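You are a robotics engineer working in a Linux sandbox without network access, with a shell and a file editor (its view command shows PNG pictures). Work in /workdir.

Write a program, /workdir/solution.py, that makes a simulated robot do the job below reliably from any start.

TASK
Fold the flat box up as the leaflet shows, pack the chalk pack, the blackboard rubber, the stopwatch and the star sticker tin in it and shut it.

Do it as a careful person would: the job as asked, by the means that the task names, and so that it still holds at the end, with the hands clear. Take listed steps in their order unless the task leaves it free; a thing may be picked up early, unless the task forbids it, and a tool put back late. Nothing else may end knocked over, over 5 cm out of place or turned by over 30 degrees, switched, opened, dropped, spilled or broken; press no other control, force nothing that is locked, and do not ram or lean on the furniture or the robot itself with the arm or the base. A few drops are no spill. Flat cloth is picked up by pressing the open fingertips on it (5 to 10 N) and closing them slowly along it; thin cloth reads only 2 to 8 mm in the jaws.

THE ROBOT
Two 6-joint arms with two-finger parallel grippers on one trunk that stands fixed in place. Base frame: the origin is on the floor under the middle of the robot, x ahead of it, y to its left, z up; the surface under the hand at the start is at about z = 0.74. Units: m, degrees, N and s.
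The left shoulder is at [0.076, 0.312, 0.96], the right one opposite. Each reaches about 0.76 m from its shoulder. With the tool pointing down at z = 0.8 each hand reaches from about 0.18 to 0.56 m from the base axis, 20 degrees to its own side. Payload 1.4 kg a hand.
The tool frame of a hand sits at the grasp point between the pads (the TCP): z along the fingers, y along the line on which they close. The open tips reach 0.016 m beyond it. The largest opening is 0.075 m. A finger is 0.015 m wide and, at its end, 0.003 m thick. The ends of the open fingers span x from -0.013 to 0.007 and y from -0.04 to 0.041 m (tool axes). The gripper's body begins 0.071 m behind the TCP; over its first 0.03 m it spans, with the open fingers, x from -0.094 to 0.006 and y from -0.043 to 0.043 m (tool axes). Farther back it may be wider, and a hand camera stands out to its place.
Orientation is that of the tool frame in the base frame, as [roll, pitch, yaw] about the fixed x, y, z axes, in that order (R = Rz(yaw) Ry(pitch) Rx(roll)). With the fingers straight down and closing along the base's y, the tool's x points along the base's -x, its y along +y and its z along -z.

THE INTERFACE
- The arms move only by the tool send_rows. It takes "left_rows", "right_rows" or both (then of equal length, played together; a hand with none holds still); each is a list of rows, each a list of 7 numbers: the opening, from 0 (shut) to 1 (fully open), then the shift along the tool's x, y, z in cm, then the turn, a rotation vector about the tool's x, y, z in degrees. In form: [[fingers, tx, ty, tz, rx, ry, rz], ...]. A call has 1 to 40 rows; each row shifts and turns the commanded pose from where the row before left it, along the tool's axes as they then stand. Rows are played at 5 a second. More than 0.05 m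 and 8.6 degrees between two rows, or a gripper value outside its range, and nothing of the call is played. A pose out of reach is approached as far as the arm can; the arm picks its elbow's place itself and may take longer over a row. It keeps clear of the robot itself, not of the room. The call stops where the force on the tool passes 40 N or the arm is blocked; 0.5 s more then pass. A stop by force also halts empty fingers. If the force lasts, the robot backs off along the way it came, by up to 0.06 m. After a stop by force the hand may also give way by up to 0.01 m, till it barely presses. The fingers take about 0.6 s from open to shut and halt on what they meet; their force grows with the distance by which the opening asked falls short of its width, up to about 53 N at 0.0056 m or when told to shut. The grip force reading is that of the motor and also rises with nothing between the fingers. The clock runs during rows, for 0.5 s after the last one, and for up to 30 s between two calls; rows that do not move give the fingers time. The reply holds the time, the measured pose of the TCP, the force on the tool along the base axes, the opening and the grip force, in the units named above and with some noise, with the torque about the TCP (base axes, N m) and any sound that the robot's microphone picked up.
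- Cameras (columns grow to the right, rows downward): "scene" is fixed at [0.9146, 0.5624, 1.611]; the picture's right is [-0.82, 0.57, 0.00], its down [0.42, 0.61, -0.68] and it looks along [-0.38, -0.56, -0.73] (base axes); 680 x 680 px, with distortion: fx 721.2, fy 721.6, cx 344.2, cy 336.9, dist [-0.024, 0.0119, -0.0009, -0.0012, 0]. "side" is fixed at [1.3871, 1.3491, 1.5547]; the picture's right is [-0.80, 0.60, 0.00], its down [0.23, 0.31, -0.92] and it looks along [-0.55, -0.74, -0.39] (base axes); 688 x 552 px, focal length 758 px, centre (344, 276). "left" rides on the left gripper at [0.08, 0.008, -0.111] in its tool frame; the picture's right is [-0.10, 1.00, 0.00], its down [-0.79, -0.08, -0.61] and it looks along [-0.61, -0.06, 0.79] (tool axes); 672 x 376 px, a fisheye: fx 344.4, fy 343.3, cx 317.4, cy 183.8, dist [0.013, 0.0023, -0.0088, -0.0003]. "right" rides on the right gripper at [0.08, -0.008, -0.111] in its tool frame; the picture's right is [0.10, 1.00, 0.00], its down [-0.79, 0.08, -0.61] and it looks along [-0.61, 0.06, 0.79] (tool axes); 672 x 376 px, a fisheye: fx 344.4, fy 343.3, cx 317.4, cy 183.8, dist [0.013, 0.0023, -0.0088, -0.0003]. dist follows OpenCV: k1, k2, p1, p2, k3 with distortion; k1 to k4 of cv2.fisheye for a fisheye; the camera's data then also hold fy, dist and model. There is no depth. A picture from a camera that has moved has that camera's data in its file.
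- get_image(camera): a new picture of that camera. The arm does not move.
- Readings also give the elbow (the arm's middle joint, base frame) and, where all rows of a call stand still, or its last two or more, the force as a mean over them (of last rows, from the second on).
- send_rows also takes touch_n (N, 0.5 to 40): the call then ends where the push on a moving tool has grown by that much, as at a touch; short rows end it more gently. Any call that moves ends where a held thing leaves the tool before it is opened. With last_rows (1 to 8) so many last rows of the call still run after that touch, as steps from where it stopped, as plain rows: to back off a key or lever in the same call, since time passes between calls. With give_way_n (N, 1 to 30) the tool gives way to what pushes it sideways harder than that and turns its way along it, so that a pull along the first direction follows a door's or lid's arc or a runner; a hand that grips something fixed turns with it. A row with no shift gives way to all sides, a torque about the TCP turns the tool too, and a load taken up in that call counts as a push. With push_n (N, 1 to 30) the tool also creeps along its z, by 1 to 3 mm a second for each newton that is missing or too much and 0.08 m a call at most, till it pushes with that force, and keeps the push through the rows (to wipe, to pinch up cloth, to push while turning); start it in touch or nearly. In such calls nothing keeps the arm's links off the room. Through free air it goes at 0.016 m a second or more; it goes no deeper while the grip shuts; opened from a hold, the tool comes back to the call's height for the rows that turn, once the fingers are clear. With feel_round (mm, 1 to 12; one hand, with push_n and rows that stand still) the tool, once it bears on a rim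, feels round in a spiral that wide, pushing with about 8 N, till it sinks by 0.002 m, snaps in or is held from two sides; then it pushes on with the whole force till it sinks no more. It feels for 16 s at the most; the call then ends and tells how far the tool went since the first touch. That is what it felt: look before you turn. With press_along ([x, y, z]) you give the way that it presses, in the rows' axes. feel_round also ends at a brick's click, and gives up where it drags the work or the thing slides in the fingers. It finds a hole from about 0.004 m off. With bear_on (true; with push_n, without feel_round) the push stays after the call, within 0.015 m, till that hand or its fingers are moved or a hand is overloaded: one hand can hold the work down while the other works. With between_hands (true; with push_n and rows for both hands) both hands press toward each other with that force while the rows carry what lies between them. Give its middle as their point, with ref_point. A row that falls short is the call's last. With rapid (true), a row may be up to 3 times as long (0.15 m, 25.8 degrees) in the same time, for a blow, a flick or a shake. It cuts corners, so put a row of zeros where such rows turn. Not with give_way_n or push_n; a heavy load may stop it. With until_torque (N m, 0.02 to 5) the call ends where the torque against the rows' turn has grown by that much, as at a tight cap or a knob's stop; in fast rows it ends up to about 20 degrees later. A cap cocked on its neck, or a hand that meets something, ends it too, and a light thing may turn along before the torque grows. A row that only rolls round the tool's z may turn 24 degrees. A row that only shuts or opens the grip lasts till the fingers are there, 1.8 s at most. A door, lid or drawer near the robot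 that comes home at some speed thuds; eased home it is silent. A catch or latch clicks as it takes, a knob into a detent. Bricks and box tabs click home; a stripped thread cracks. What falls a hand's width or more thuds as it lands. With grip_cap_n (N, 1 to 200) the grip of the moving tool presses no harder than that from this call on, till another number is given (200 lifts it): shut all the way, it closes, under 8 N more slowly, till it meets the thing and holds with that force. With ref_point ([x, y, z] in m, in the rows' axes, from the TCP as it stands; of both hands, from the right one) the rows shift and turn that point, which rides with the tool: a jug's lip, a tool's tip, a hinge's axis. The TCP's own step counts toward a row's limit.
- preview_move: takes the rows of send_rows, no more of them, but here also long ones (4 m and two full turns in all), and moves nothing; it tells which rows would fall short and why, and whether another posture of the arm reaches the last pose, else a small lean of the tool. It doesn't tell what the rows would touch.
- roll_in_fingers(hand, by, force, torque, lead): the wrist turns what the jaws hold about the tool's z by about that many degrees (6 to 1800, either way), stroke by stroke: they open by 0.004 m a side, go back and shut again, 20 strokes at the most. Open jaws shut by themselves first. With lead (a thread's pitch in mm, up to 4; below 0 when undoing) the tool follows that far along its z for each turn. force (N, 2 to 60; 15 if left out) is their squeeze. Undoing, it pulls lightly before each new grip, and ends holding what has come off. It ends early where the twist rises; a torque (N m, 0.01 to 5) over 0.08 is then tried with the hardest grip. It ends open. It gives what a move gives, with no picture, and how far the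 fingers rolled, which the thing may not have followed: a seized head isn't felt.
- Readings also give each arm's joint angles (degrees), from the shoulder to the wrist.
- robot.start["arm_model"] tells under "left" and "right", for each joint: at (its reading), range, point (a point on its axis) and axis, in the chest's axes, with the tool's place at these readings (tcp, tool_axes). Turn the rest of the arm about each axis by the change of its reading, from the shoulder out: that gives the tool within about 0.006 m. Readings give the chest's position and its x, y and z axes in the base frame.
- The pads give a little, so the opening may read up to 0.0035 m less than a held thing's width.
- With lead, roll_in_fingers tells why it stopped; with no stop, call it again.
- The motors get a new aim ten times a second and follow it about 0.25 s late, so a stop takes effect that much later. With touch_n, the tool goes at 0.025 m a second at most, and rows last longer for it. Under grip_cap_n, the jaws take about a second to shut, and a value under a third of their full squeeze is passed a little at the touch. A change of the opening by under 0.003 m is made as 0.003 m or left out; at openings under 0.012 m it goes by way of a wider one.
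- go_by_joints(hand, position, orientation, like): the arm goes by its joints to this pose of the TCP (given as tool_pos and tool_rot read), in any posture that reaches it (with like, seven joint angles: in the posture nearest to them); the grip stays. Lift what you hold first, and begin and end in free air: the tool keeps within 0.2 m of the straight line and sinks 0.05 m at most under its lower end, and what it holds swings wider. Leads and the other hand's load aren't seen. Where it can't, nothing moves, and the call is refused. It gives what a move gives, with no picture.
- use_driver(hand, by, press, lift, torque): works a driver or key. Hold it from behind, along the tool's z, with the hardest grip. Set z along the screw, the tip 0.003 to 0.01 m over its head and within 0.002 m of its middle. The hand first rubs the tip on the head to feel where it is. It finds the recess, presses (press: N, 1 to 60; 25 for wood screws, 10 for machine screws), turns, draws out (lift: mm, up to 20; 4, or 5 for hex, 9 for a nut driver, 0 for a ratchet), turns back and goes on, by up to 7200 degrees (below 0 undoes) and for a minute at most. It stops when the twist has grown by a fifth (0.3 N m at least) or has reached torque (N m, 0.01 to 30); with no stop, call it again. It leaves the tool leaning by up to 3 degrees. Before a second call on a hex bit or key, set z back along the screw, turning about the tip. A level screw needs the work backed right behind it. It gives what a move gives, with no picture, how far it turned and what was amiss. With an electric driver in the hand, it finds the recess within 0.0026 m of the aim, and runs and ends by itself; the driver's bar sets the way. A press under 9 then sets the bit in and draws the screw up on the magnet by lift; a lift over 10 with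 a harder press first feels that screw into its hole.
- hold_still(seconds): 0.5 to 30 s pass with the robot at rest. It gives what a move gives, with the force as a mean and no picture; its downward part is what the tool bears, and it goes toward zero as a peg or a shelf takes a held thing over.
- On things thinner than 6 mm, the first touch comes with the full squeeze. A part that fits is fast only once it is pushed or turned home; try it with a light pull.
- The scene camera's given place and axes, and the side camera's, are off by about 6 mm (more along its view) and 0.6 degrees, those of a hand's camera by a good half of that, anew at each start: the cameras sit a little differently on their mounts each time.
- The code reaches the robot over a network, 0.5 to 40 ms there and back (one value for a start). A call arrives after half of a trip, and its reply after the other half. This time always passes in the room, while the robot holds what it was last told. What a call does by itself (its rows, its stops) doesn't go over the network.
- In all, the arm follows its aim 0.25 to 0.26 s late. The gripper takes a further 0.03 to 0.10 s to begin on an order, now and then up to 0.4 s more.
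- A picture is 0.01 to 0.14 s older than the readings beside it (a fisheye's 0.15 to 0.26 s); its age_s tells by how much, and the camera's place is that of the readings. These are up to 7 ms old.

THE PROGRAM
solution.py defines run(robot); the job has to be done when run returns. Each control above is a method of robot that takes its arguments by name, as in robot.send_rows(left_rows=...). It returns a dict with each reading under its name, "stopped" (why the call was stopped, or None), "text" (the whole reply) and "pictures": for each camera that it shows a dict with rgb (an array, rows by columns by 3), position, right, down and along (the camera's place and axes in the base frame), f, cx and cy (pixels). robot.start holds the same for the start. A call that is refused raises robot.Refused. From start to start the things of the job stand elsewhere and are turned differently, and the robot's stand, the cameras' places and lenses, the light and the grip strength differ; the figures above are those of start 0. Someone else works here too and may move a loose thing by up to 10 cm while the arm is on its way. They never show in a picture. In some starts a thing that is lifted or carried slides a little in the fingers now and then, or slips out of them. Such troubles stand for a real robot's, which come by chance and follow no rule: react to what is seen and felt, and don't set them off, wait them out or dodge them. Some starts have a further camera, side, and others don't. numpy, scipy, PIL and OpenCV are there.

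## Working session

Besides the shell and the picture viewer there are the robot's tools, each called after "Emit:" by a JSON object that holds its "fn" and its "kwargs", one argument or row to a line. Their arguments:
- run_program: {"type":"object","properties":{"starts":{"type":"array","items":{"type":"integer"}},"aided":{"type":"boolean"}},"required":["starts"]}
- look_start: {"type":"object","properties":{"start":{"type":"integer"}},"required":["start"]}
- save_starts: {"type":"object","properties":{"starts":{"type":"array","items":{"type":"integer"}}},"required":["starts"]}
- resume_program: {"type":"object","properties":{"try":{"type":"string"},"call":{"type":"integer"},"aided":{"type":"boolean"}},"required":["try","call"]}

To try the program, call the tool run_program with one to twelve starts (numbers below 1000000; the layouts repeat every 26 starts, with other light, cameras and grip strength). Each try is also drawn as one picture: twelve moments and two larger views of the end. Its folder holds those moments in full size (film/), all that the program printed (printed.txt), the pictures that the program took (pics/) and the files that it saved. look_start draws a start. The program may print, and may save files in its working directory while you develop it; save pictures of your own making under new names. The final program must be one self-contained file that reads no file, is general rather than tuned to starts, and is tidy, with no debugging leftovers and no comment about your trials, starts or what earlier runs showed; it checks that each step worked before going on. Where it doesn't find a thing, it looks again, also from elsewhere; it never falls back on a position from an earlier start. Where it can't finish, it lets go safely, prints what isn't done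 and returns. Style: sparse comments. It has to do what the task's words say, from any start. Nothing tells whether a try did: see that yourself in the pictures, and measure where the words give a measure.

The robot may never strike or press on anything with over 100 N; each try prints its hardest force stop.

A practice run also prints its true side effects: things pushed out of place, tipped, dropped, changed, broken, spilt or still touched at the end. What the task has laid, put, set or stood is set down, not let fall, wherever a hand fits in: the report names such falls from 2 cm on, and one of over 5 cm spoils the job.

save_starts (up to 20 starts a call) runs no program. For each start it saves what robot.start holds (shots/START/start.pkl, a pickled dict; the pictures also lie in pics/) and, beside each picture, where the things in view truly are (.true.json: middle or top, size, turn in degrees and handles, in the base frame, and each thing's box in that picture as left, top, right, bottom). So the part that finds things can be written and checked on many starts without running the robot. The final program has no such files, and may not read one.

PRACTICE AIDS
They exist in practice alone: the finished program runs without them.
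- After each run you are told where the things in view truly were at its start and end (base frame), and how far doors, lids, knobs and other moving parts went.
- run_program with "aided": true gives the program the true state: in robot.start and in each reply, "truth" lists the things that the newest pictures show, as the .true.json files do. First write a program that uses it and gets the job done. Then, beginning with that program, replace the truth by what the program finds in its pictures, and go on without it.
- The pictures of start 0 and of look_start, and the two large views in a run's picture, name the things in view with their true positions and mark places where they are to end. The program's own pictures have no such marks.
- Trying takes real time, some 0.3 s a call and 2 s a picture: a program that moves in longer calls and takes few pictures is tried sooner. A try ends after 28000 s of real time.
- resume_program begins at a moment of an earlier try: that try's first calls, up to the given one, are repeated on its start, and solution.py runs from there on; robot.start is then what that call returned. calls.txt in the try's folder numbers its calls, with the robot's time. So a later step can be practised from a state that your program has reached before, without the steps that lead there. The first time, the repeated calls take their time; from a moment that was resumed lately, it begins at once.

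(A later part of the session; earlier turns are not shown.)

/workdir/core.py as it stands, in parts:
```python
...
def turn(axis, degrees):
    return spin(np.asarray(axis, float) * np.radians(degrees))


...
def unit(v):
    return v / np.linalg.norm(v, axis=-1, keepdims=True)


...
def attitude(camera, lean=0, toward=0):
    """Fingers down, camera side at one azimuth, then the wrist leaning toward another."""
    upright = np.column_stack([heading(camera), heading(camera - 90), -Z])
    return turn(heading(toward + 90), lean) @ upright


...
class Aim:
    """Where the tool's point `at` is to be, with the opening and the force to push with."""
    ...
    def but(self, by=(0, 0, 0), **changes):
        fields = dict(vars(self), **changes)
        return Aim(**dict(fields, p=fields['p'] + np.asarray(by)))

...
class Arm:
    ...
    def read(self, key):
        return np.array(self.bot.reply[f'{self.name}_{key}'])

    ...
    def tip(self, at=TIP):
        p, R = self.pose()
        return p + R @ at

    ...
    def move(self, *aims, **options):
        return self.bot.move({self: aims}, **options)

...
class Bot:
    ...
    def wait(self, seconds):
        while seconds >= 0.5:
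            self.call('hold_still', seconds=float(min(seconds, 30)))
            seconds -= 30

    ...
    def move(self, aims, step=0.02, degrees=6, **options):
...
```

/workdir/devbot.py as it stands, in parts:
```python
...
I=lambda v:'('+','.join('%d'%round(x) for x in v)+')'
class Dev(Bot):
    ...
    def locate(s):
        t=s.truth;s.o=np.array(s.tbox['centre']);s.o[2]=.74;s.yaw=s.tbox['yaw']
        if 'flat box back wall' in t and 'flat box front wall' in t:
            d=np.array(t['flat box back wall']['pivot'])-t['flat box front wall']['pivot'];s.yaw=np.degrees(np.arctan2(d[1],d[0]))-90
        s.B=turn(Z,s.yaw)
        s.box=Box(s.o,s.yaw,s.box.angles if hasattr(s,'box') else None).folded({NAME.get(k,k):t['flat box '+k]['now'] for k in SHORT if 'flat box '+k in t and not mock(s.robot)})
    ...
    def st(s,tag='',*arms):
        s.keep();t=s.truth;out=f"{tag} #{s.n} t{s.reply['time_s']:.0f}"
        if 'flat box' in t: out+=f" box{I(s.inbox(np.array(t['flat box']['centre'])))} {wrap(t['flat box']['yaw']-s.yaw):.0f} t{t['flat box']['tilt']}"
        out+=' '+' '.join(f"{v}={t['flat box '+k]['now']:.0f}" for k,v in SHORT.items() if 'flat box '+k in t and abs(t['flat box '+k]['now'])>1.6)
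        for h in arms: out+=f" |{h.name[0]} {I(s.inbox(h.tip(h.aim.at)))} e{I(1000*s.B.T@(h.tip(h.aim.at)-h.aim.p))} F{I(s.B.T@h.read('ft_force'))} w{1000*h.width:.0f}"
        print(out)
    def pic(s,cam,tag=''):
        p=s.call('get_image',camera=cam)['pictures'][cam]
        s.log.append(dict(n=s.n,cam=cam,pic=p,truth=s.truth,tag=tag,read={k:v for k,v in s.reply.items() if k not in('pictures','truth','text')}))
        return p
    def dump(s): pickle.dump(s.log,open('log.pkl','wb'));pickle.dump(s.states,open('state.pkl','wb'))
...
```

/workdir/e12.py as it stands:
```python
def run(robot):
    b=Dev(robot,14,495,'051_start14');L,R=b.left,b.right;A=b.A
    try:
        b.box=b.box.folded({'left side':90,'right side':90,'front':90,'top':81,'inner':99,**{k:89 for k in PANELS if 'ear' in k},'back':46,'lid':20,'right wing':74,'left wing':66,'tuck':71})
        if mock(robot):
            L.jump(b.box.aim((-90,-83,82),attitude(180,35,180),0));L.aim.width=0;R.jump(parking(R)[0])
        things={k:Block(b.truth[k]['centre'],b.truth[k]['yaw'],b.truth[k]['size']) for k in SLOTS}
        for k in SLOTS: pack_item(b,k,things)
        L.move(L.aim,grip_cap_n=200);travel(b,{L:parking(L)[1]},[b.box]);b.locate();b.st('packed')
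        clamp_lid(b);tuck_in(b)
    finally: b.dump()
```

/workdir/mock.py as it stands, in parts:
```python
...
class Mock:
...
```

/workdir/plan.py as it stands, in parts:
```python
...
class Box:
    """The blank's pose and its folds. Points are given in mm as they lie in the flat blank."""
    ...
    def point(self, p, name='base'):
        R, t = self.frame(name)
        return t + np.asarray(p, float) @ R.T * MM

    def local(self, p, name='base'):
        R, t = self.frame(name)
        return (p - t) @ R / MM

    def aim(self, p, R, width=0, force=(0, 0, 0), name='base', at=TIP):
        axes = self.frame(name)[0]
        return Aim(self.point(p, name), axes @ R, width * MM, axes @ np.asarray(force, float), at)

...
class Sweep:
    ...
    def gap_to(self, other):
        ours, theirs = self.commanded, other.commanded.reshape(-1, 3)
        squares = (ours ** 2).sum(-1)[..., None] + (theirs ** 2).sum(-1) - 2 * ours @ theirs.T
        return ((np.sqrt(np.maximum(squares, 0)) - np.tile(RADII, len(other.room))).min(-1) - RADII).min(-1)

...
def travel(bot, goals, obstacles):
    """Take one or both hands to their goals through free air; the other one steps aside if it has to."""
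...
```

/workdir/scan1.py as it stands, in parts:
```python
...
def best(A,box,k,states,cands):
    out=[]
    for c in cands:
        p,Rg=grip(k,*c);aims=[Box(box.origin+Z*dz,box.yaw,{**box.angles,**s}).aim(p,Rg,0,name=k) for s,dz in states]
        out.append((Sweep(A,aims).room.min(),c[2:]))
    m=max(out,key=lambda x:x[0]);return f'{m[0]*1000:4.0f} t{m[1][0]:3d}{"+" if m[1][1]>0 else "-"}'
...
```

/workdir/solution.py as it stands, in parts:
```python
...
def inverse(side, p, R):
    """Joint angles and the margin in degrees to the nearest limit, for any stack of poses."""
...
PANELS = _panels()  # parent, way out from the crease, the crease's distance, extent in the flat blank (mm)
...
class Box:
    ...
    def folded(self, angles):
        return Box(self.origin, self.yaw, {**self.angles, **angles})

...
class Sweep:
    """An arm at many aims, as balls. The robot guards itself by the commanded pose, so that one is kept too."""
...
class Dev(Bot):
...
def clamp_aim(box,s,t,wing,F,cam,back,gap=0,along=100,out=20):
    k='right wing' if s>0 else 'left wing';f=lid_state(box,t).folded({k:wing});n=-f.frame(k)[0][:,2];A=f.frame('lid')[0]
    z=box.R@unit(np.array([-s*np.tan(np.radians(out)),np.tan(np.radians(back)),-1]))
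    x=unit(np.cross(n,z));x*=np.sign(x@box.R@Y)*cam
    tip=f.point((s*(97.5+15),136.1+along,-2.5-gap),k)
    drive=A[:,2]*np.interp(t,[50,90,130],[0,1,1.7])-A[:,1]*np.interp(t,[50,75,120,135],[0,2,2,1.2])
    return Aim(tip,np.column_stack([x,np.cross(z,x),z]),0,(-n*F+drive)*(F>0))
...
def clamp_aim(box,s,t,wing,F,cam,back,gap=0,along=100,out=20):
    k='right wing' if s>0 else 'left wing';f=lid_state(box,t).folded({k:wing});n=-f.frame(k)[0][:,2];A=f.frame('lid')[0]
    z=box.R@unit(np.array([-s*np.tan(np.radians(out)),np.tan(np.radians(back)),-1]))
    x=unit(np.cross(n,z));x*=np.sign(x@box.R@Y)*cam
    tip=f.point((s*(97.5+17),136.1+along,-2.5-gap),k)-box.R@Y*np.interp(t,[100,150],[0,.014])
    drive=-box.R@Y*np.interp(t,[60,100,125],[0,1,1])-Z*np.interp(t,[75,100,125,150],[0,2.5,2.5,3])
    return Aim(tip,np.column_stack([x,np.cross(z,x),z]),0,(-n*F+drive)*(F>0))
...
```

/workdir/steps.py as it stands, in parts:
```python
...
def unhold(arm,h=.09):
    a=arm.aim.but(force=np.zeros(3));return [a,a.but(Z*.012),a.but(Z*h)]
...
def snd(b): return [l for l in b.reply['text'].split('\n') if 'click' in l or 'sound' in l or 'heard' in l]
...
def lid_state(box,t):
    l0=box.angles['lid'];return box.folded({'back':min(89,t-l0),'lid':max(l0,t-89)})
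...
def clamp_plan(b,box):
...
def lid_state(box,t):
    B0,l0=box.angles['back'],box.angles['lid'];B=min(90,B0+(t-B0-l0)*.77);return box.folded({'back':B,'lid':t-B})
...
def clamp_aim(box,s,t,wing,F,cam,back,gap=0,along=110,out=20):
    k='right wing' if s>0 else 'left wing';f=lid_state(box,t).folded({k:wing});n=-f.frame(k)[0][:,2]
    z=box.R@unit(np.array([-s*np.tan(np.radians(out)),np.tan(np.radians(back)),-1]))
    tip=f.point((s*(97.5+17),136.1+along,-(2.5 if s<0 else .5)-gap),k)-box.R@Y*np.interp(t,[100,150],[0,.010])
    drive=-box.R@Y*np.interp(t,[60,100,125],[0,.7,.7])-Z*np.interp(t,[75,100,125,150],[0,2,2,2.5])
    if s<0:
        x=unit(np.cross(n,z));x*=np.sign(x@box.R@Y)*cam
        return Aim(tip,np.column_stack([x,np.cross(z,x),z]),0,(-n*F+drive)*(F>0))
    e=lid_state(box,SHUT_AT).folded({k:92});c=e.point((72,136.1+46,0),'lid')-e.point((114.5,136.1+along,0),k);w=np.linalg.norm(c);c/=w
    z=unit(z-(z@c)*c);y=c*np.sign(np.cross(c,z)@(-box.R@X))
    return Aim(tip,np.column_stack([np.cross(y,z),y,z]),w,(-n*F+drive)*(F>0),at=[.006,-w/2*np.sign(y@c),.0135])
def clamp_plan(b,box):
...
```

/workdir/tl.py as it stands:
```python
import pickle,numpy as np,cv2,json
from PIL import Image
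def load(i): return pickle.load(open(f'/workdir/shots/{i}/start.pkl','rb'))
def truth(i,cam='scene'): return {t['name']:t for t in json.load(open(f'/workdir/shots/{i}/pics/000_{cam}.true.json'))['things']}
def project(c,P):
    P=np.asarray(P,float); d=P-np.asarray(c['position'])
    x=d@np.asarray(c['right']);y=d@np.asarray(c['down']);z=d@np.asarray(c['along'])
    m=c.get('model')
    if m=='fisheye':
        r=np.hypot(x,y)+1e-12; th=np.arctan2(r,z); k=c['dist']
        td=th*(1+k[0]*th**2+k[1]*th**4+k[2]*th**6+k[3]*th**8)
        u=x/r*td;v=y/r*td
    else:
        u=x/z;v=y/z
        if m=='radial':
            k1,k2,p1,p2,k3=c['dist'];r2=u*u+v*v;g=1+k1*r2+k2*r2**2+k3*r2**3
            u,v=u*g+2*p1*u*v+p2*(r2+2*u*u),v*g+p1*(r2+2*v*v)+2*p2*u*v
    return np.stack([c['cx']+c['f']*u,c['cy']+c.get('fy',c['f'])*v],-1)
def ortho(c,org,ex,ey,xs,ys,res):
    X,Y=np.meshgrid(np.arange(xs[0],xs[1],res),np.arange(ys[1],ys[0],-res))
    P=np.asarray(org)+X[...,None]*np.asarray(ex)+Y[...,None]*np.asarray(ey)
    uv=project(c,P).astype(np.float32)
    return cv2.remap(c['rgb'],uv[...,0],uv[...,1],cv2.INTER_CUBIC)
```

```bash
cd /workdir; cat > /tmp/t1.py <<'E'
import sys;sys.path.insert(0,'/workdir')
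import runpy,numpy as np
from mock import Mock
g=runpy.run_path('solution.py');globals().update(g)
b=Dev(Mock(14,[.323,-.118,-96]),14)
box=b.box.folded({'left side':90,'right side':90,'front':90,'top':81,'inner':99,**{k:89 for k in PANELS if 'ear' in k},'back':46,'lid':20,'right wing':74,'left wing':66,'tuck':71})
for out in(10,20,30):
  for t in(66,100,156):
    a=clamp_aim(box,1,t,92,10,1,0,out=out);q,m=inverse(-1,a.tcp,a.R);S=Sweep(b.right,[a]);print(out,t,np.degrees(q).round(),m.round(),S.room.round(3),a.width,(box.R.T@a.R).round(2).T.tolist())
E
python /tmp/t1.py
```

```text
10 66 [ 1. 56. 45. 89. 83. 75.] -1.0 [0.] 0.07160989073306333 [[-0.92, -0.35, 0.16], [-0.37, 0.92, -0.13], [-0.11, -0.18, -0.98]]
10 100 [ 2. 32. 84. 73. 82. 77.] 15.0 [0.031] 0.07160989073306333 [[-0.92, -0.35, 0.16], [-0.37, 0.92, -0.13], [-0.11, -0.18, -0.98]]
10 156 [  5.  20. 121.  48.  82.  79.] 39.0 [0.063] 0.07160989073306333 [[-0.92, -0.35, 0.16], [-0.37, 0.92, -0.13], [-0.11, -0.18, -0.98]]
20 66 [-2. 60. 41. 92. 74. 71.] -4.0 [-0.008] 0.07160989073306333 [[-0.89, -0.31, 0.33], [-0.37, 0.92, -0.13], [-0.26, -0.23, -0.94]]
20 100 [-1. 35. 83. 75. 74. 72.] 13.0 [0.028] 0.07160989073306333 [[-0.89, -0.31, 0.33], [-0.37, 0.92, -0.13], [-0.26, -0.23, -0.94]]
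20 156 [ -0.  24. 120.  49.  74.  74.] 39.0 [0.064] 0.07160989073306333 [[-0.89, -0.31, 0.33], [-0.37, 0.92, -0.13], [-0.26, -0.23, -0.94]]
30 66 [-5. 66. 35. 97. 66. 67.] -9.0 [-0.018] 0.07160989073306333 [[-0.83, -0.27, 0.48], [-0.37, 0.92, -0.13], [-0.41, -0.28, -0.87]]
30 100 [-5. 39. 81. 77. 65. 67.] 11.0 [0.022] 0.07160989073306333 [[-0.83, -0.27, 0.48], [-0.37, 0.92, -0.13], [-0.41, -0.28, -0.87]]
30 156 [ -5.  29. 118.  50.  65.  68.] 38.0 [0.068] 0.07160989073306333 [[-0.83, -0.27, 0.48], [-0.37, 0.92, -0.13], [-0.41, -0.28, -0.87]]
```

```bash
cd /workdir; python - <<'E'
s=open('steps.py').read()
s=s.replace("w=np.linalg.norm(c);c/=w\n    z=unit(z-(z@c)*c)","w=np.linalg.norm(c);c=unit(c/w+Z*np.interp(t,[60,120],[.25,0]))\n    z=unit(z-(z@c)*c)")
open('steps.py','w').write(s)
E
cat core.py plan.py devbot.py steps.py e12.py > solution.py; python mock.py 14 .323 -.118 -96
```

```text
  REACH left row 15 / 16 [0.63  0.125 0.836] [ 17.  68.  34.  49.  85. -11.] -0.0
packed; [('left', -1, 20, 15, 0, 49), ('right', 1, 20, 0, 0, 33)]
clamp; 110; 142; 156; drift (1,-16,-1)
(61,177,2)
handed; (180, 15, 15) 13
tuck; down; down; in; home; []
held; off; later; MOCK END 147.3
```

Emit:
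{"fn": "resume_program", "kwargs": {
  "try": "051_start14",
  "call": 495,
  "aided": true
}}

```text
start 14: the program crashed; ended at 1280 s after 111 calls; force stops 0; side effects: desk box lid is still touched; picture: runs/055_start14/film.png
truly, at the start (base frame, m): flat box middle [0.364, -0.112, 0.741], turned -132.0 degrees; chalk pack middle [0.488, 0.113, 0.754], turned 51.0 degrees; flat box inside top [0.366, -0.113, 0.743], turned -132.0 degrees; blackboard rubber middle [0.558, 0.051, 0.754], turned 44.0 degrees; stopwatch middle [0.563, 0.197, 0.753], turned 58.0 degrees; star sticker tin middle [0.633, 0.132, 0.753], turned 33.0 degrees; flat box front wall middle [0.282, -0.038, 0.741], turned to -0.0 degrees (shut 90.0, open 0.0); flat box right side middle [0.28, -0.206, 0.741], turned to 0.0 degrees (shut 90.0, open 0.0); flat box wall top middle [0.261, -0.019, 0.741], turned to -0.0 degrees (shut 90.0, open 0.0); flat box left front ear middle [0.365, 0.057, 0.741], turned to -0.0 degrees (shut 90.0, open 0.0); flat box right front ear middle [0.196, -0.131, 0.741], turned to -0.0 degrees (shut 90.0, open 0.0); flat box inner wall middle [0.241, -0.001, 0.741], turned to -0.0 degrees (shut 90.0, open 0.0); flat box back wall middle [0.447, -0.187, 0.741], turned to -0.0 degrees (shut 90.0, open 0.0); flat box left side middle [0.449, -0.018, 0.741], turned to 0.0 degrees (shut 90.0, open 0.0); flat box right back ear middle [0.362, -0.28, 0.741], turned to 0.0 degrees (shut 90.0, open 0.0); desk things tray middle [0.558, 0.119, 0.746], turned 48.0 degrees
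truly, at the end (base frame, m): flat box middle [0.319, -0.112, 0.741], turned -99.0 degrees; chalk pack middle [0.293, -0.066, 0.753], turned 81.0 degrees; flat box inside top [0.32, -0.112, 0.743], turned -99.0 degrees; blackboard rubber middle [0.359, -0.083, 0.753], turned -99.0 degrees; stopwatch middle [0.279, -0.152, 0.752], turned 22.0 degrees; star sticker tin middle [0.346, -0.166, 0.752], turned -41.0 degrees; flat box right lid wing middle [0.303, -0.209, 0.777], turned to 87.7 degrees (shut 90.0, open 0.0); flat box wall top middle [0.236, -0.099, 0.791], turned to 83.5 degrees (shut 90.0, open 0.0); flat box right side middle [0.302, -0.213, 0.766], turned to 89.3 degrees (shut 90.0, open 0.0); flat box lid flap middle [0.227, -0.097, 0.789], turned to 39.6 degrees (shut 90.0, open 0.0); flat box inner wall middle [0.24, -0.1, 0.767], turned to 95.6 degrees (shut 90.0, open 0.0); flat box front wall middle [0.233, -0.098, 0.766], turned to 89.5 degrees (shut 90.0, open 0.0); flat box right back ear middle [0.389, -0.199, 0.766], turned to 90.1 degrees (shut 90.0, open 0.0); flat box lid middle [0.323, -0.113, 0.796], turned to 85.8 degrees (shut 90.0, open 0.0); flat box left lid wing middle [0.334, -0.016, 0.777], turned to 87.9 degrees (shut 90.0, open 0.0); flat box left side middle [0.335, -0.012, 0.766], turned to 90.1 degrees (shut 90.0, open 0.0)
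truly, parts that move: flat box front wall turns from 90 (shut) to 0 (open) degrees: -0 at the start, -0 to 89.5 on the way, 89.5 at the end; flat box right side turns from 90 (shut) to 0 (open) degrees: 0 at the start, 0 to 89.4 on the way, 89.3 at the end; flat box wall top turns from 90 (shut) to 0 (open) degrees: -0 at the start, -0 to 83.5 on the way, 83.5 at the end; flat box left front ear turns from 90 (shut) to 0 (open) degrees: -0 at the start, -0 to -0 on the way, -0 at the end; flat box right front ear turns from 90 (shut) to 0 (open) degrees: -0 at the start, -0 to -0 on the way, -0 at the end; flat box inner wall turns from 90 (shut) to 0 (open) degrees: -0 at the start, -0 to 95.6 on the way, 95.6 at the end; flat box back wall turns from 90 (shut) to 0 (open) degrees: -0 at the start, -0 to 90.5 on the way, 90.5 at the end; flat box left side turns from 90 (shut) to 0 (open) degrees: 0 at the start, 0 to 90.2 on the way, 90.1 at the end
,7,1) w72
  box moved 581 (-1,-11,1) (-99,-24,100) (90,19,95)
142 #581 t1263 box(-1,-11,1) 2 t0 Ls=90 Rs=89 LB=90 RB=90 T=84 B=90 lid=55 tuck=71 Lw=91 Rw=96 |l (-99,-24,100) e(2,-5,-5) F(-2,8,1) w0 |r (98,-16,102) e(-1,3,-3) F(5,7,0) w72
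156 #583 t1264 box(-1,-15,1) 2 t0 Ls=90 Rs=89 LB=90 RB=90 T=84 B=90 lid=68 tuck=71 Lw=89 Rw=96 |l (-100,-37,77) e(1,-6,-3) F(-3,2,2) w0 |r (98,-29,79) e(0,1,-1) F(4,1,3) w72
drift (-1,-12,-2)
(78,175,1)
handed #587 t1267 box(-1,-15,1) 2 t0 Ls=90 Rs=89 LB=90 RB=90 T=84 B=90 lid=72 tuck=71 Lw=88 Rw=88 |r (80,36,62) e(2,-2,-3) F(0,-5,6) w72
(180, 15, 17) 14
  box moved 596 (-4,-6,1) (-32,-77,91) (101,12,65)
tuck #596 t1275 box(-4,-6,1) -2 t0 Rs=89 RB=90 F=89 T=84 I=96 B=87 lid=77 tuck=71 Lw=88 Rw=88 |l (-32,-77,91) e(-6,6,1) F(-5,-6,1) w0 |r (80,40,61) e(3,2,-4) F(0,-1,6) w72
down #598 t1276 box(-6,-5,1) -3 t0 Ls=90 Rs=89 RB=90 F=90 T=84 I=96 lid=83 tuck=58 Lw=88 Rw=88 |l (-25,-67,74) e(1,19,6) F(0,-1,2) w0 |r (81,37,55) e(3,-1,-3) F(-1,1,12) w72
down #600 t1277 box(-6,-5,1) -3 t0 Ls=90 Rs=89 RB=90 F=90 T=84 I=96 lid=85 tuck=49 Lw=88 Rw=88 |l (-25,-67,64) e(1,20,10) F(0,-1,3) w0 |r (81,38,54) e(4,0,-1) F(0,2,14) w72
in #603 t1278 box(-6,-5,1) -3 t0 Rs=89 RB=90 F=90 T=84 I=96 B=90 lid=86 tuck=40 Lw=88 Rw=88 |r (80,37,53) e(3,-1,-1) F(1,0,12) w72
Traceback (most recent call last):
  File "solution.py", line 1013, in run
    clamp_lid(b);tuck_in(b)
                 ~~~~~~~^^^
  File "solution.py", line 1002, in tuck_in
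    q=Aim(box.point((x,-57,52.5)),a.R,0,-8*Z);L.move(q,q.but(force=-15*Z),step=.008);b.st('home',L,R);print(snd(b))
                                              ~~~~~~^^^^^^^^^^^^^^^^^^^^^^^^^^^^^^^^
  File "solution.py", line 193, in move
    return self.bot.move({self: aims}, **options)
           ~~~~~~~~~~~~~^^^^^^^^^^^^^^^^^^^^^^^^^
  File "solution.py", line 251, in move
    self.check(part)
    ~~~~~~~~~~^^^^^^
  File "solution.py", line 479, in check
    if 'short' in t: raise Exception(('SHORT',s.n,t[t.index('('):][:110],t[:40]))
                     ^^^^^^^^^^^^^^^^^^^^^^^^^^^^^^^^^^^^^^^^^^^^^^^^^^^^^^^^^^^^
Exception: ('SHORT', 606, "(row 5: the arm would meet the robot's body; short by 0.003 m and 0.0 degrees; no clear posture reaches the la", 'left hand would fall short: row 5, 6 (ro')
```

```bash
cd /workdir; head -c 900 runs/055_start14/printed.txt; python - <<'E'
import pickle,cv2,numpy as np
L=pickle.load(open('runs/055_start14/log.pkl','rb'))
ims=[cv2.resize(l['pic']['rgb'][120:340,290:510,::-1],None,fx=2.4,fy=2.4) for l in L]
cv2.imwrite('v/a.png',np.hstack(ims))
E
```

```text
packed #571 t1252 box(0,0,1) 0 t0 Ls=90 Rs=89 RB=90 T=84 B=39 lid=19 tuck=71 Lw=65 Rw=74
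[('left', -1, 20, 15, 0, 30), ('right', 1, 20, 0, 0, 34)]
clamp #577 t1260 box(1,0,1) 0 t0 Ls=90 Rs=89 LB=90 RB=90 B=41 lid=20 tuck=71 Lw=86 Rw=87 |l (-101,169,137) e(1,0,1) F(-7,-3,-1) w0 |r (101,167,130) e(0,-1,-5) F(6,3,0) w72
110 #579 t1262 box(-1,-1,1) 0 t0 Ls=90 Rs=89 LB=90 RB=90 T=84 B=84 lid=31 tuck=71 Lw=88 Rw=95 |l (-100,34,141) e(1,-6,-6) F(-1,8,1) w0 |r (97,39,142) e(-2,-1,-5) F(6,7,1) w72
  box moved 581 (-1,-11,1) (-99,-24,100) (90,19,95)
142 #581 t1263 box(-1,-11,1) 2 t0 Ls=90 Rs=89 LB=90 RB=90 T=84 B=90 lid=55 tuck=71 Lw=91 Rw=96 |l (-99,-24,100) e(2,-5,-5) F(-2,8,1) w0 |r (98,-16,102) e(-1,3,-3) F(5,7,0) w72
156 #583 t1264 box(-1,-15,1) 2 t0 Ls=90 Rs=89 LB=90 RB=90 T=84 B=90 lid=68 tuck=71 Lw=89 Rw=96 |l (-100,-37,77) e(1,-6,-3) F(-3,2,2) w0 |r (98,-29,79) e(0,1,-1) F(4,1,3) w72
drif
```

View /workdir/v/a.png

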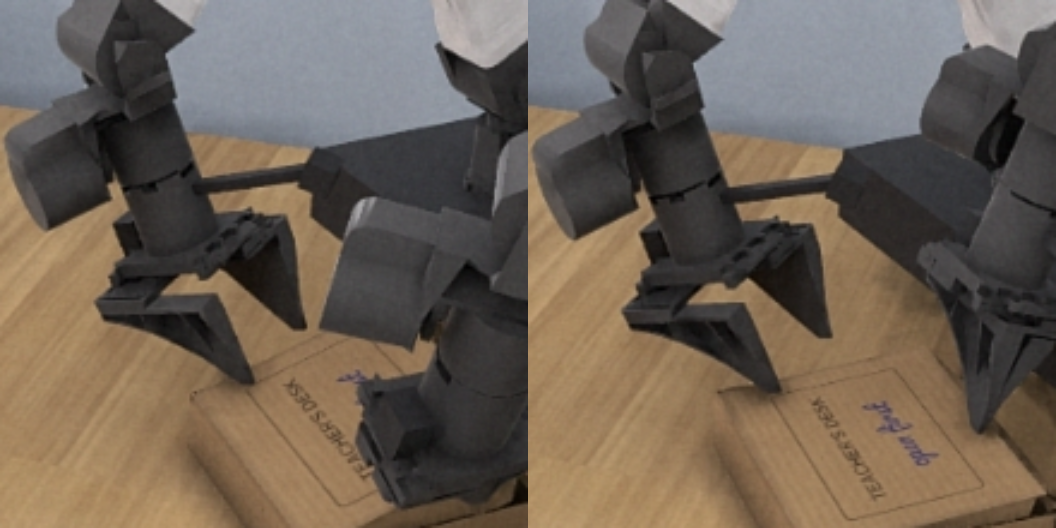

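```bash
cd /workdir
cat >> steps.py <<'E'
SHUT_AT=150
def clamp_lid(b,F=8):
    L,R=b.left,b.right;box=b.box;t0=box.angles['back']+box.angles['lid'];plan=clamp_plan(b,box)
    at={a:p[1] for a,p in plan.items()};w0={L:box.angles['left wing'],R:box.angles['right wing']}
    pre={a:at[a](t0,w0[a],0).but(box.R@X*-a.side*.035) for a in at}
    travel(b,pre,[box])
    b.move({a:[at[a](t0,w0[a],0,6),at[a](t0,w0[a],0),at[a](t0,80,3),at[a](t0,86,5)]+[at[a](t,np.interp(t,[90,120],[86,93]),np.interp(t,[80,120,142,158],[5,F,F,F-2])) for t in(65,72,80,90,100,110,118,126,134,142,SHUT_AT)] for a in at},step=.04);b.st('clamped',L,R)
    e=lid_state(box,SHUT_AT).folded({'left wing':92,'right wing':92})
    d=np.mean([a.tip(a.aim.at)-e.point((-a.side*114.5,246.1,0),a.name+' wing') for a in at],0);print('drift',I(1000*box.R.T@d))
    alpha=180-SHUT_AT+np.degrees(d[2]/.11);d[2]=0
    b.box=Box(box.origin+d,box.yaw,e.angles).folded({'lid':90-alpha})
    rear=np.array([0,-R.aim.at[1],.0145]);hold=Aim(R.tip(rear),R.aim.R,R.aim.width,-5*Z,rear);print(I(b.box.local(hold.p,'lid')))
    R.move(hold.but(force=R.aim.force*[1,1,0]-5*Z))
    hold=R.aim.but(force=-5*Z);away=L.aim.but(force=0*Z)
    b.move({R:[hold,hold.but(R=turn(Z,15)@hold.R)],L:[away,away.but(-.025*box.R@X)]});b.st('handed',R)
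def tuck_in(b,x=-20):
    L,R=b.left,b.right;box=b.box;l0=box.angles['lid'];best=[];fwd=-box.R@Y
    for cam in(0,180):
      for lean in(15,20,25):
        def at(y,z,F=0,cam=cam,lean=lean): return box.aim((x,y,z),attitude(cam,lean,-90),0,(0,F,0))
        S=Sweep(L,[at(-108,70),at(-70,70,4),at(-75,56,4)]);best.append((min(S.room.min(),S.gap_to(Sweep(R,[R.aim])).min()-.01,.015)-abs(lean-20)*3e-4,at,(cam,lean,round(1000*S.room.min()))))
    m,at,info=max(best,key=lambda x:x[0]);print(info,round(m*1000))
    travel(b,{L:at(-108,70)},[box]);h=R.aim
    b.move({L:[at(-92,70),at(-82,70,2),at(-71,70,4)],R:[h,h.but(force=-5*Z+fwd),h.but(force=-6*Z+2.5*fwd)]});b.st('tuck',L,R)
    def down(l): return h.but(Z*-.042*np.radians(l-l0),force=2.5*fwd-Z*np.interp(l,[l0,l0+8],[6,13]))
    for l,y,z in((68,-72,67),(75,-73,61),(82,-75,56)):
        b.move({L:[at(y,z,4)],R:[down(l)]});b.st('down',L,R)
    b.pic('scene');a=L.aim.but(force=0*Z);b.move({L:[a,a.but(.012*fwd+.005*Z)],R:[R.aim.but(force=-12*Z)]});b.st('in',R)
    p=box.aim((x,-57,70),attitude(info[0]),0)
    L.move(a.but(.012*fwd+.04*Z),p.but(.025*Z),p)
    q=p.but(-.0175*Z,force=-8*Z);L.move(q,q.but(force=-15*Z),step=.008);b.st('home',L,R);print(snd(b))
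    R.move(R.aim.but(force=0*Z),R.aim.but(.06*Z,force=0*Z));b.wait(10);b.st('held',L);L.move(*unhold(L));b.st('off');b.wait(20);b.st('later');b.pic('scene')
E
cat core.py plan.py devbot.py steps.py e12.py > solution.py; python mock.py 14 .323 -.118 -96
```

```text
  REACH left row 15 / 16 [0.63  0.125 0.836] [ 17.  68.  34.  49.  85. -11.] -0.0
packed; clamped; drift (1,-14,4)
(57,178,-1)
handed; (180, 15, -4) -5
tuck; down; down; down; in; home; []
held; off; later; MOCK END 145.30000000000004
```

Emit:
{"fn": "resume_program", "kwargs": {
  "try": "051_start14",
  "call": 495,
  "aided": true
}}

```text
start 14: the program crashed; ended at 1270 s after 91 calls; force stops 0; side effects: desk box lid is still touched; picture: runs/056_start14/film.png
truly, at the start (base frame, m): flat box middle [0.364, -0.112, 0.741], turned -132.0 degrees; chalk pack middle [0.488, 0.113, 0.754], turned 51.0 degrees; flat box inside top [0.366, -0.113, 0.743], turned -132.0 degrees; blackboard rubber middle [0.558, 0.051, 0.754], turned 44.0 degrees; stopwatch middle [0.563, 0.197, 0.753], turned 58.0 degrees; star sticker tin middle [0.633, 0.132, 0.753], turned 33.0 degrees; flat box front wall middle [0.282, -0.038, 0.741], turned to -0.0 degrees (shut 90.0, open 0.0); flat box right side middle [0.28, -0.206, 0.741], turned to 0.0 degrees (shut 90.0, open 0.0); flat box wall top middle [0.261, -0.019, 0.741], turned to -0.0 degrees (shut 90.0, open 0.0); flat box left front ear middle [0.365, 0.057, 0.741], turned to -0.0 degrees (shut 90.0, open 0.0); flat box right front ear middle [0.196, -0.131, 0.741], turned to -0.0 degrees (shut 90.0, open 0.0); flat box inner wall middle [0.241, -0.001, 0.741], turned to -0.0 degrees (shut 90.0, open 0.0); flat box back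 wall middle [0.447, -0.187, 0.741], turned to -0.0 degrees (shut 90.0, open 0.0); flat box left side middle [0.449, -0.018, 0.741], turned to 0.0 degrees (shut 90.0, open 0.0); flat box right back ear middle [0.362, -0.28, 0.741], turned to 0.0 degrees (shut 90.0, open 0.0); desk things tray middle [0.558, 0.119, 0.746], turned 48.0 degrees
truly, at the end (base frame, m): flat box middle [0.302, -0.116, 0.741], turned -95.0 degrees; chalk pack middle [0.275, -0.07, 0.753], turned 86.0 degrees; flat box inside top [0.304, -0.116, 0.743], turned -95.0 degrees; blackboard rubber middle [0.341, -0.083, 0.753], turned -95.0 degrees; stopwatch middle [0.267, -0.159, 0.752], turned 27.0 degrees; star sticker tin middle [0.334, -0.167, 0.752], turned -37.0 degrees; flat box right lid wing middle [0.298, -0.214, 0.819], turned to 87.2 degrees (shut 90.0, open 0.0); flat box right side middle [0.294, -0.217, 0.766], turned to 89.3 degrees (shut 90.0, open 0.0); flat box right back ear middle [0.379, -0.196, 0.766], turned to 90.0 degrees (shut 90.0, open 0.0); flat box lid flap middle [0.234, -0.11, 0.863], turned to 71.0 degrees (shut 90.0, open 0.0); flat box lid middle [0.319, -0.117, 0.833], turned to 58.0 degrees (shut 90.0, open 0.0); flat box back wall middle [0.388, -0.123, 0.766], turned to 90.5 degrees (shut 90.0, open 0.0); flat box wall top middle [0.219, -0.109, 0.791], turned to 83.5 degrees (shut 90.0, open 0.0); flat box inner wall middle [0.223, -0.109, 0.767], turned to 95.6 degrees (shut 90.0, open 0.0); flat box front wall middle [0.216, -0.109, 0.766], turned to 89.4 degrees (shut 90.0, open 0.0); flat box left lid wing middle [0.314, -0.019, 0.819], turned to 88.1 degrees (shut 90.0, open 0.0)
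truly, parts that move: flat box front wall turns from 90 (shut) to 0 (open) degrees: -0 at the start, -0 to 89.4 on the way, 89.4 at the end; flat box right side turns from 90 (shut) to 0 (open) degrees: 0 at the start, 0 to 89.4 on the way, 89.3 at the end; flat box wall top turns from 90 (shut) to 0 (open) degrees: -0 at the start, -0 to 83.5 on the way, 83.5 at the end; flat box left front ear turns from 90 (shut) to 0 (open) degrees: -0 at the start, -0 to -0 on the way, -0 at the end; flat box right front ear turns from 90 (shut) to 0 (open) degrees: -0 at the start, -0 to -0 on the way, -0 at the end; flat box inner wall turns from 90 (shut) to 0 (open) degrees: -0 at the start, -0 to 95.6 on the way, 95.6 at the end; flat box back wall turns from 90 (shut) to 0 (open) degrees: -0 at the start, -0 to 90.5 on the way, 90.5 at the end; flat box left side turns from 90 (shut) to 0 (open) degrees: 0 at the start, 0 to 90.2 on the way, 90.2 at the end
packed #571 t1252 box(0,0,1) 0 t0 Ls=90 Rs=89 RB=90 T=84 B=39 lid=19 tuck=71 Lw=65 Rw=74
  box moved 577 (0,-20,1) (-99,-28,90) (89,4,79)
clamped #577 t1262 box(0,-20,1) 1 t0 Ls=90 Rs=89 LB=90 RB=90 T=84 B=90 lid=57 tuck=71 Lw=90 Rw=100 |l (-99,-28,90) e(2,0,-1) F(-1,7,0) w0 |r (97,-29,91) e(-1,-2,-1) F(4,2,2) w72
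drift (-1,-11,-1)
(77,180,3)
handed #581 t1265 box(0,-21,1) 1 t0 Ls=90 Rs=89 LB=90 RB=90 T=84 B=90 lid=58 tuck=71 Lw=88 Rw=87 |r (79,36,69) e(2,-1,-2) F(0,-3,5) w72
(180, 15, -2) -3
Traceback (most recent call last):
  File "solution.py", line 1045, in run
    clamp_lid(b);tuck_in(b)
                 ~~~~~~~^^^
  File "solution.py", line 1026, in tuck_in
    travel(b,{L:at(-108,70)},[box]);h=R.aim
    ~~~~~~^^^^^^^^^^^^^^^^^^^^^^^^^
  File "solution.py", line 445, in travel
    if not arms[k].move(*lines[k, a, b][0][1:], step=0.045, degrees=8):
           ~~~~~~~~~~~~^^^^^^^^^^^^^^^^^^^^^^^^^^^^^^^^^^^^^^^^^^^^^^^
  File "solution.py", line 193, in move
    return self.bot.move({self: aims}, **options)
           ~~~~~~~~~~~~~^^^^^^^^^^^^^^^^^^^^^^^^^
  File "solution.py", line 251, in move
    self.check(part)
    ~~~~~~~~~~^^^^^^
  File "solution.py", line 479, in check
    if 'short' in t: raise Exception(('SHORT',s.n,t[t.index('('):][:110],t[:40]))
                     ^^^^^^^^^^^^^^^^^^^^^^^^^^^^^^^^^^^^^^^^^^^^^^^^^^^^^^^^^^^^
Exception: ('SHORT', 586, "(row 4: the arm would meet the robot's body; short by 0.004 m and 0.0 degrees; no clear posture reaches the la", 'left hand would fall short: row 4 (row 4')
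```

```bash
cd /workdir
python - <<'E'
s=open('steps.py').read()
s=s.replace("SHUT_AT=150","SHUT_AT=157").replace("for lean in(15,20,25):\n        def at(y,z","for lean in(0,5,10,15):\n        def at(y,z").replace("at(-108,70)","at(-103,70)").replace("abs(lean-20)*3e-4","abs(lean-15)*3e-4")
s=s.replace("alpha=180-SHUT_AT+np.degrees(d[2]/.11);d[2]=0\n    b.box=Box(box.origin+d,box.yaw,e.angles).folded({'lid':90-alpha})\n    rear=np.array([0,-R.aim.at[1],.0145]);hold=Aim(R.tip(rear),R.aim.R,R.aim.width,-5*Z,rear)","b.locate();box=b.box\n    rear=np.array([0,-R.aim.at[1],.0145]);hold=Aim(R.tip(rear),R.aim.R,R.aim.width,-5*Z,rear)")
s=s.replace("110,118,126,134,142,SHUT_AT)","110,118,126,134,142,150,SHUT_AT)").replace("np.interp(t,[100,150],[0,.010])","np.interp(t,[100,150],[0,.005])")
open('steps.py','w').write(s)
E
cat core.py plan.py devbot.py steps.py e12.py > solution.py; python mock.py 14 .305 -.118 -96
```

```text
  REACH left row 15 / 16 [0.63  0.125 0.836] [ 17.  68.  34.  49.  85. -11.] -0.0
packed; clamped; drift (1,-11,0)
(63,129,90)
handed; (180, 5, 5) 2
tuck; down; down; down; in; home; []
held; off; later; MOCK END 148.80000000000004
```

Emit:
{"fn": "resume_program", "kwargs": {
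  "try": "051_start14",
  "call": 495,
  "aided": true
}}

```text
start 14: the program crashed; ended at 1279 s after 106 calls; force stops 0; side effects: desk box lid is still touched; picture: runs/057_start14/film.png
truly, at the start (base frame, m): flat box middle [0.364, -0.112, 0.741], turned -132.0 degrees; chalk pack middle [0.488, 0.113, 0.754], turned 51.0 degrees; flat box inside top [0.366, -0.113, 0.743], turned -132.0 degrees; blackboard rubber middle [0.558, 0.051, 0.754], turned 44.0 degrees; stopwatch middle [0.563, 0.197, 0.753], turned 58.0 degrees; star sticker tin middle [0.633, 0.132, 0.753], turned 33.0 degrees; flat box front wall middle [0.282, -0.038, 0.741], turned to -0.0 degrees (shut 90.0, open 0.0); flat box right side middle [0.28, -0.206, 0.741], turned to 0.0 degrees (shut 90.0, open 0.0); flat box wall top middle [0.261, -0.019, 0.741], turned to -0.0 degrees (shut 90.0, open 0.0); flat box left front ear middle [0.365, 0.057, 0.741], turned to -0.0 degrees (shut 90.0, open 0.0); flat box right front ear middle [0.196, -0.131, 0.741], turned to -0.0 degrees (shut 90.0, open 0.0); flat box inner wall middle [0.241, -0.001, 0.741], turned to -0.0 degrees (shut 90.0, open 0.0); flat box back wall middle [0.447, -0.187, 0.741], turned to -0.0 degrees (shut 90.0, open 0.0); flat box left side middle [0.449, -0.018, 0.741], turned to 0.0 degrees (shut 90.0, open 0.0); flat box right back ear middle [0.362, -0.28, 0.741], turned to 0.0 degrees (shut 90.0, open 0.0); desk things tray middle [0.558, 0.119, 0.746], turned 48.0 degrees
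truly, at the end (base frame, m): flat box middle [0.309, -0.115, 0.741], turned -95.0 degrees; chalk pack middle [0.28, -0.07, 0.753], turned 85.0 degrees; flat box inside top [0.31, -0.115, 0.743], turned -95.0 degrees; blackboard rubber middle [0.348, -0.082, 0.753], turned -95.0 degrees; stopwatch middle [0.272, -0.157, 0.752], turned 27.0 degrees; star sticker tin middle [0.341, -0.166, 0.752], turned -38.0 degrees; flat box wall top middle [0.225, -0.108, 0.791], turned to 83.5 degrees (shut 90.0, open 0.0); flat box right lid wing middle [0.303, -0.212, 0.768], turned to 87.8 degrees (shut 90.0, open 0.0); flat box right side middle [0.3, -0.216, 0.766], turned to 89.4 degrees (shut 90.0, open 0.0); flat box inner wall middle [0.229, -0.108, 0.767], turned to 95.6 degrees (shut 90.0, open 0.0); flat box lid flap middle [0.233, -0.109, 0.764], turned to 88.5 degrees (shut 90.0, open 0.0); flat box front wall middle [0.222, -0.108, 0.766], turned to 89.4 degrees (shut 90.0, open 0.0); flat box lid middle [0.313, -0.115, 0.787], turned to 91.8 degrees (shut 90.0, open 0.0); flat box right back ear middle [0.386, -0.195, 0.766], turned to 90.0 degrees (shut 90.0, open 0.0); flat box right front ear middle [0.22, -0.18, 0.766], turned to 89.6 degrees (shut 90.0, open 0.0); flat box left lid wing middle [0.319, -0.018, 0.768], turned to 87.9 degrees (shut 90.0, open 0.0)
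truly, parts that move: flat box front wall turns from 90 (shut) to 0 (open) degrees: -0 at the start, -0 to 89.4 on the way, 89.4 at the end; flat box right side turns from 90 (shut) to 0 (open) degrees: 0 at the start, 0 to 89.4 on the way, 89.4 at the end; flat box wall top turns from 90 (shut) to 0 (open) degrees: -0 at the start, -0 to 83.5 on the way, 83.5 at the end; flat box left front ear turns from 90 (shut) to 0 (open) degrees: -0 at the start, -0 to -0 on the way, -0 at the end; flat box right front ear turns from 90 (shut) to 0 (open) degrees: -0 at the start, -0 to 89.6 on the way, 89.6 at the end; flat box inner wall turns from 90 (shut) to 0 (open) degrees: -0 at the start, -0 to 95.6 on the way, 95.6 at the end; flat box back wall turns from 90 (shut) to 0 (open) degrees: -0 at the start, -0 to 90.5 on the way, 90.5 at the end; flat box left side turns from 90 (shut) to 0 (open) degrees: 0 at the start, 0 to 90.2 on the way, 90.1 at the end
packed #571 t1253 box(0,0,1) 0 t0 Ls=90 Rs=89 RB=90 T=84 B=39 lid=19 tuck=71 Lw=65 Rw=74
  box moved 577 (-1,-15,1) (-100,-28,76) (88,6,72)
clamped #577 t1263 box(-1,-15,1) 1 t0 Ls=90 Rs=89 LB=90 RB=90 T=84 B=90 lid=63 tuck=71 Lw=90 Rw=100 |l (-100,-28,76) e(1,-1,-2) F(-4,3,3) w0 |r (96,-29,80) e(-2,-3,2) F(5,-1,4) w72
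drift (-2,-7,0)
(77,174,1)
handed #581 t1266 box(0,0,1) 0 t0 Ls=90 Rs=89 LB=90 RB=90 T=84 B=90 lid=64 tuck=71 Lw=88 Rw=87 |r (79,51,66) e(2,-2,-2) F(0,-4,5) w72
(180, 5, 6) 3
tuck #589 t1274 box(-1,0,1) -1 t0 Ls=90 Rs=89 RB=90 F=89 T=84 I=96 lid=63 tuck=102 Lw=88 Rw=87 |l (-23,-69,66) e(-3,2,-4) F(0,-4,-1) w0 |r (79,53,67) e(2,0,0) F(1,3,9) w72
down #591 t1275 box(-1,1,1) -1 t0 Ls=90 Rs=89 RB=90 F=89 T=84 I=96 lid=65 tuck=101 Lw=88 Rw=87 |l (-23,-70,63) e(-3,2,-4) F(4,-1,0) w0 |r (79,53,66) e(2,1,2) F(1,4,14) w72
down #593 t1276 box(-1,1,1) -1 t0 Ls=90 Rs=89 RB=90 F=89 T=84 I=96 lid=69 tuck=100 Lw=88 Rw=87 |l (-23,-70,58) e(-3,3,-3) F(4,-1,-1) w0 |r (80,53,63) e(3,0,4) F(0,4,19) w72
down #595 t1276 box(-1,1,1) -1 t0 Ls=90 Rs=89 RB=89 F=89 T=84 I=96 lid=72 tuck=98 Lw=88 Rw=87 |l (-23,-72,54) e(-3,3,-2) F(1,-3,0) w0 |r (79,53,61) e(3,0,7) F(2,2,21) w72
in #598 t1278 box(-1,1,1) -1 t0 Ls=90 Rs=89 RB=90 F=89 T=84 I=96 lid=92 tuck=88 Lw=88 Rw=88 |r (79,47,50) e(3,-5,-4) F(0,3,13) w72
Traceback (most recent call last):
  File "solution.py", line 1044, in run
    clamp_lid(b);tuck_in(b)
                 ~~~~~~~^^^
  File "solution.py", line 1033, in tuck_in
    q=p.but(-.0175*Z,force=-8*Z);L.move(q,q.but(force=-15*Z),step=.008);b.st('home',L,R);print(snd(b))
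                                 ~~~~~~^^^^^^^^^^^^^^^^^^^^^^^^^^^^^^^^
  File "solution.py", line 193, in move
    return self.bot.move({self: aims}, **options)
           ~~~~~~~~~~~~~^^^^^^^^^^^^^^^^^^^^^^^^^
  File "solution.py", line 251, in move
    self.check(part)
    ~~~~~~~~~~^^^^^^
  File "solution.py", line 479, in check
    if 'short' in t: raise Exception(('SHORT',s.n,t[t.index('('):][:110],t[:40]))
                     ^^^^^^^^^^^^^^^^^^^^^^^^^^^^^^^^^^^^^^^^^^^^^^^^^^^^^^^^^^^^
Exception: ('SHORT', 601, '(row 3: the arm would meet the other arm; short by 0.013 m and 1.0 degrees; no clear posture reaches the last ', 'left hand would fall short: row 3, 4, 5 ')
```

```bash
cd /workdir
cat > e13.py <<'E'
def run(robot):
    b=Dev(robot,14,598,'057_start14');L,R=b.left,b.right;A=b.A
    try:
        b.st('now',L,R)
        R.move(R.aim.but(force=0*Z),R.aim.but(.06*Z,force=0*Z));print(snd(b));b.st('off');L.move(L.aim.but(.08*Z));b.wait(30);b.st('later');b.pic('scene');b.pic('left')
    finally: b.dump()
E
cat core.py plan.py devbot.py steps.py e13.py > solution.py; grep -n -i "click" -r runs/057_start14/*.txt | head
```

```text
(no output)
```

Emit:
{"fn": "resume_program", "kwargs": {
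  "try": "057_start14",
  "call": 598,
  "aided": true
}}

```text
start 14: the program ran to its end; ended at 1310 s after 7 calls; force stops 0; side effects: none; picture: runs/058_start14/film.png
truly, at the start (base frame, m): flat box middle [0.364, -0.112, 0.741], turned -132.0 degrees; chalk pack middle [0.488, 0.113, 0.754], turned 51.0 degrees; flat box inside top [0.366, -0.113, 0.743], turned -132.0 degrees; blackboard rubber middle [0.558, 0.051, 0.754], turned 44.0 degrees; stopwatch middle [0.563, 0.197, 0.753], turned 58.0 degrees; star sticker tin middle [0.633, 0.132, 0.753], turned 33.0 degrees; flat box front wall middle [0.282, -0.038, 0.741], turned to -0.0 degrees (shut 90.0, open 0.0); flat box right side middle [0.28, -0.206, 0.741], turned to 0.0 degrees (shut 90.0, open 0.0); flat box wall top middle [0.261, -0.019, 0.741], turned to -0.0 degrees (shut 90.0, open 0.0); flat box left front ear middle [0.365, 0.057, 0.741], turned to -0.0 degrees (shut 90.0, open 0.0); flat box right front ear middle [0.196, -0.131, 0.741], turned to -0.0 degrees (shut 90.0, open 0.0); flat box inner wall middle [0.241, -0.001, 0.741], turned to -0.0 degrees (shut 90.0, open 0.0); flat box back wall middle [0.447, -0.187, 0.741], turned to -0.0 degrees (shut 90.0, open 0.0); flat box left side middle [0.449, -0.018, 0.741], turned to 0.0 degrees (shut 90.0, open 0.0); flat box right back ear middle [0.362, -0.28, 0.741], turned to 0.0 degrees (shut 90.0, open 0.0); desk things tray middle [0.558, 0.119, 0.746], turned 48.0 degrees
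truly, at the end (base frame, m): flat box middle [0.306, -0.114, 0.741], turned -95.0 degrees; chalk pack middle [0.278, -0.069, 0.753], turned 85.0 degrees; flat box inside top [0.308, -0.114, 0.743], turned -95.0 degrees; blackboard rubber middle [0.345, -0.083, 0.753], turned -95.0 degrees; stopwatch middle [0.27, -0.157, 0.752], turned 26.0 degrees; star sticker tin middle [0.338, -0.165, 0.752], turned -37.0 degrees; flat box wall top middle [0.223, -0.108, 0.791], turned to 83.5 degrees (shut 90.0, open 0.0); flat box right lid wing middle [0.3, -0.212, 0.768], turned to 87.8 degrees (shut 90.0, open 0.0); flat box right side middle [0.298, -0.216, 0.766], turned to 89.4 degrees (shut 90.0, open 0.0); flat box inner wall middle [0.227, -0.108, 0.767], turned to 95.6 degrees (shut 90.0, open 0.0); flat box front wall middle [0.219, -0.107, 0.766], turned to 89.4 degrees (shut 90.0, open 0.0); flat box lid flap middle [0.23, -0.108, 0.764], turned to 88.5 degrees (shut 90.0, open 0.0); flat box lid middle [0.311, -0.115, 0.787], turned to 91.8 degrees (shut 90.0, open 0.0); flat box back wall middle [0.392, -0.121, 0.766], turned to 90.5 degrees (shut 90.0, open 0.0); flat box left lid wing middle [0.316, -0.017, 0.768], turned to 87.9 degrees (shut 90.0, open 0.0); flat box left side middle [0.314, -0.013, 0.766], turned to 90.1 degrees (shut 90.0, open 0.0)
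truly, parts that move: flat box front wall turns from 90 (shut) to 0 (open) degrees: -0 at the start, -0 to 89.4 on the way, 89.4 at the end; flat box right side turns from 90 (shut) to 0 (open) degrees: 0 at the start, 0 to 89.4 on the way, 89.4 at the end; flat box wall top turns from 90 (shut) to 0 (open) degrees: -0 at the start, -0 to 83.5 on the way, 83.5 at the end; flat box left front ear turns from 90 (shut) to 0 (open) degrees: -0 at the start, -0 to -0 on the way, -0 at the end; flat box right front ear turns from 90 (shut) to 0 (open) degrees: -0 at the start, -0 to -0 on the way, -0 at the end; flat box inner wall turns from 90 (shut) to 0 (open) degrees: -0 at the start, -0 to 95.6 on the way, 95.6 at the end; flat box back wall turns from 90 (shut) to 0 (open) degrees: -0 at the start, -0 to 90.5 on the way, 90.5 at the end; flat box left side turns from 90 (shut) to 0 (open) degrees: 0 at the start, 0 to 90.2 on the way, 90.1 at the end
now #598 t1276 box(0,0,1) 0 t0 Ls=90 Rs=89 RB=90 F=89 T=84 I=96 lid=92 tuck=88 Lw=88 Rw=88 |l (-19,-83,57) e(-2,2,-4) F(6,3,-1) w0 |r (81,51,50) e(3,-5,-4) F(1,0,13) w71
[]
off #600 t1278 box(0,0,1) 0 t0 Ls=90 Rs=89 RB=90 F=89 T=84 I=96 lid=92 tuck=88 Lw=88 Rw=88
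later #603 t1310 box(0,0,1) 0 t0 Rs=89 RB=90 F=89 T=84 I=96 B=90 lid=92 tuck=88 Lw=88 Rw=88
```

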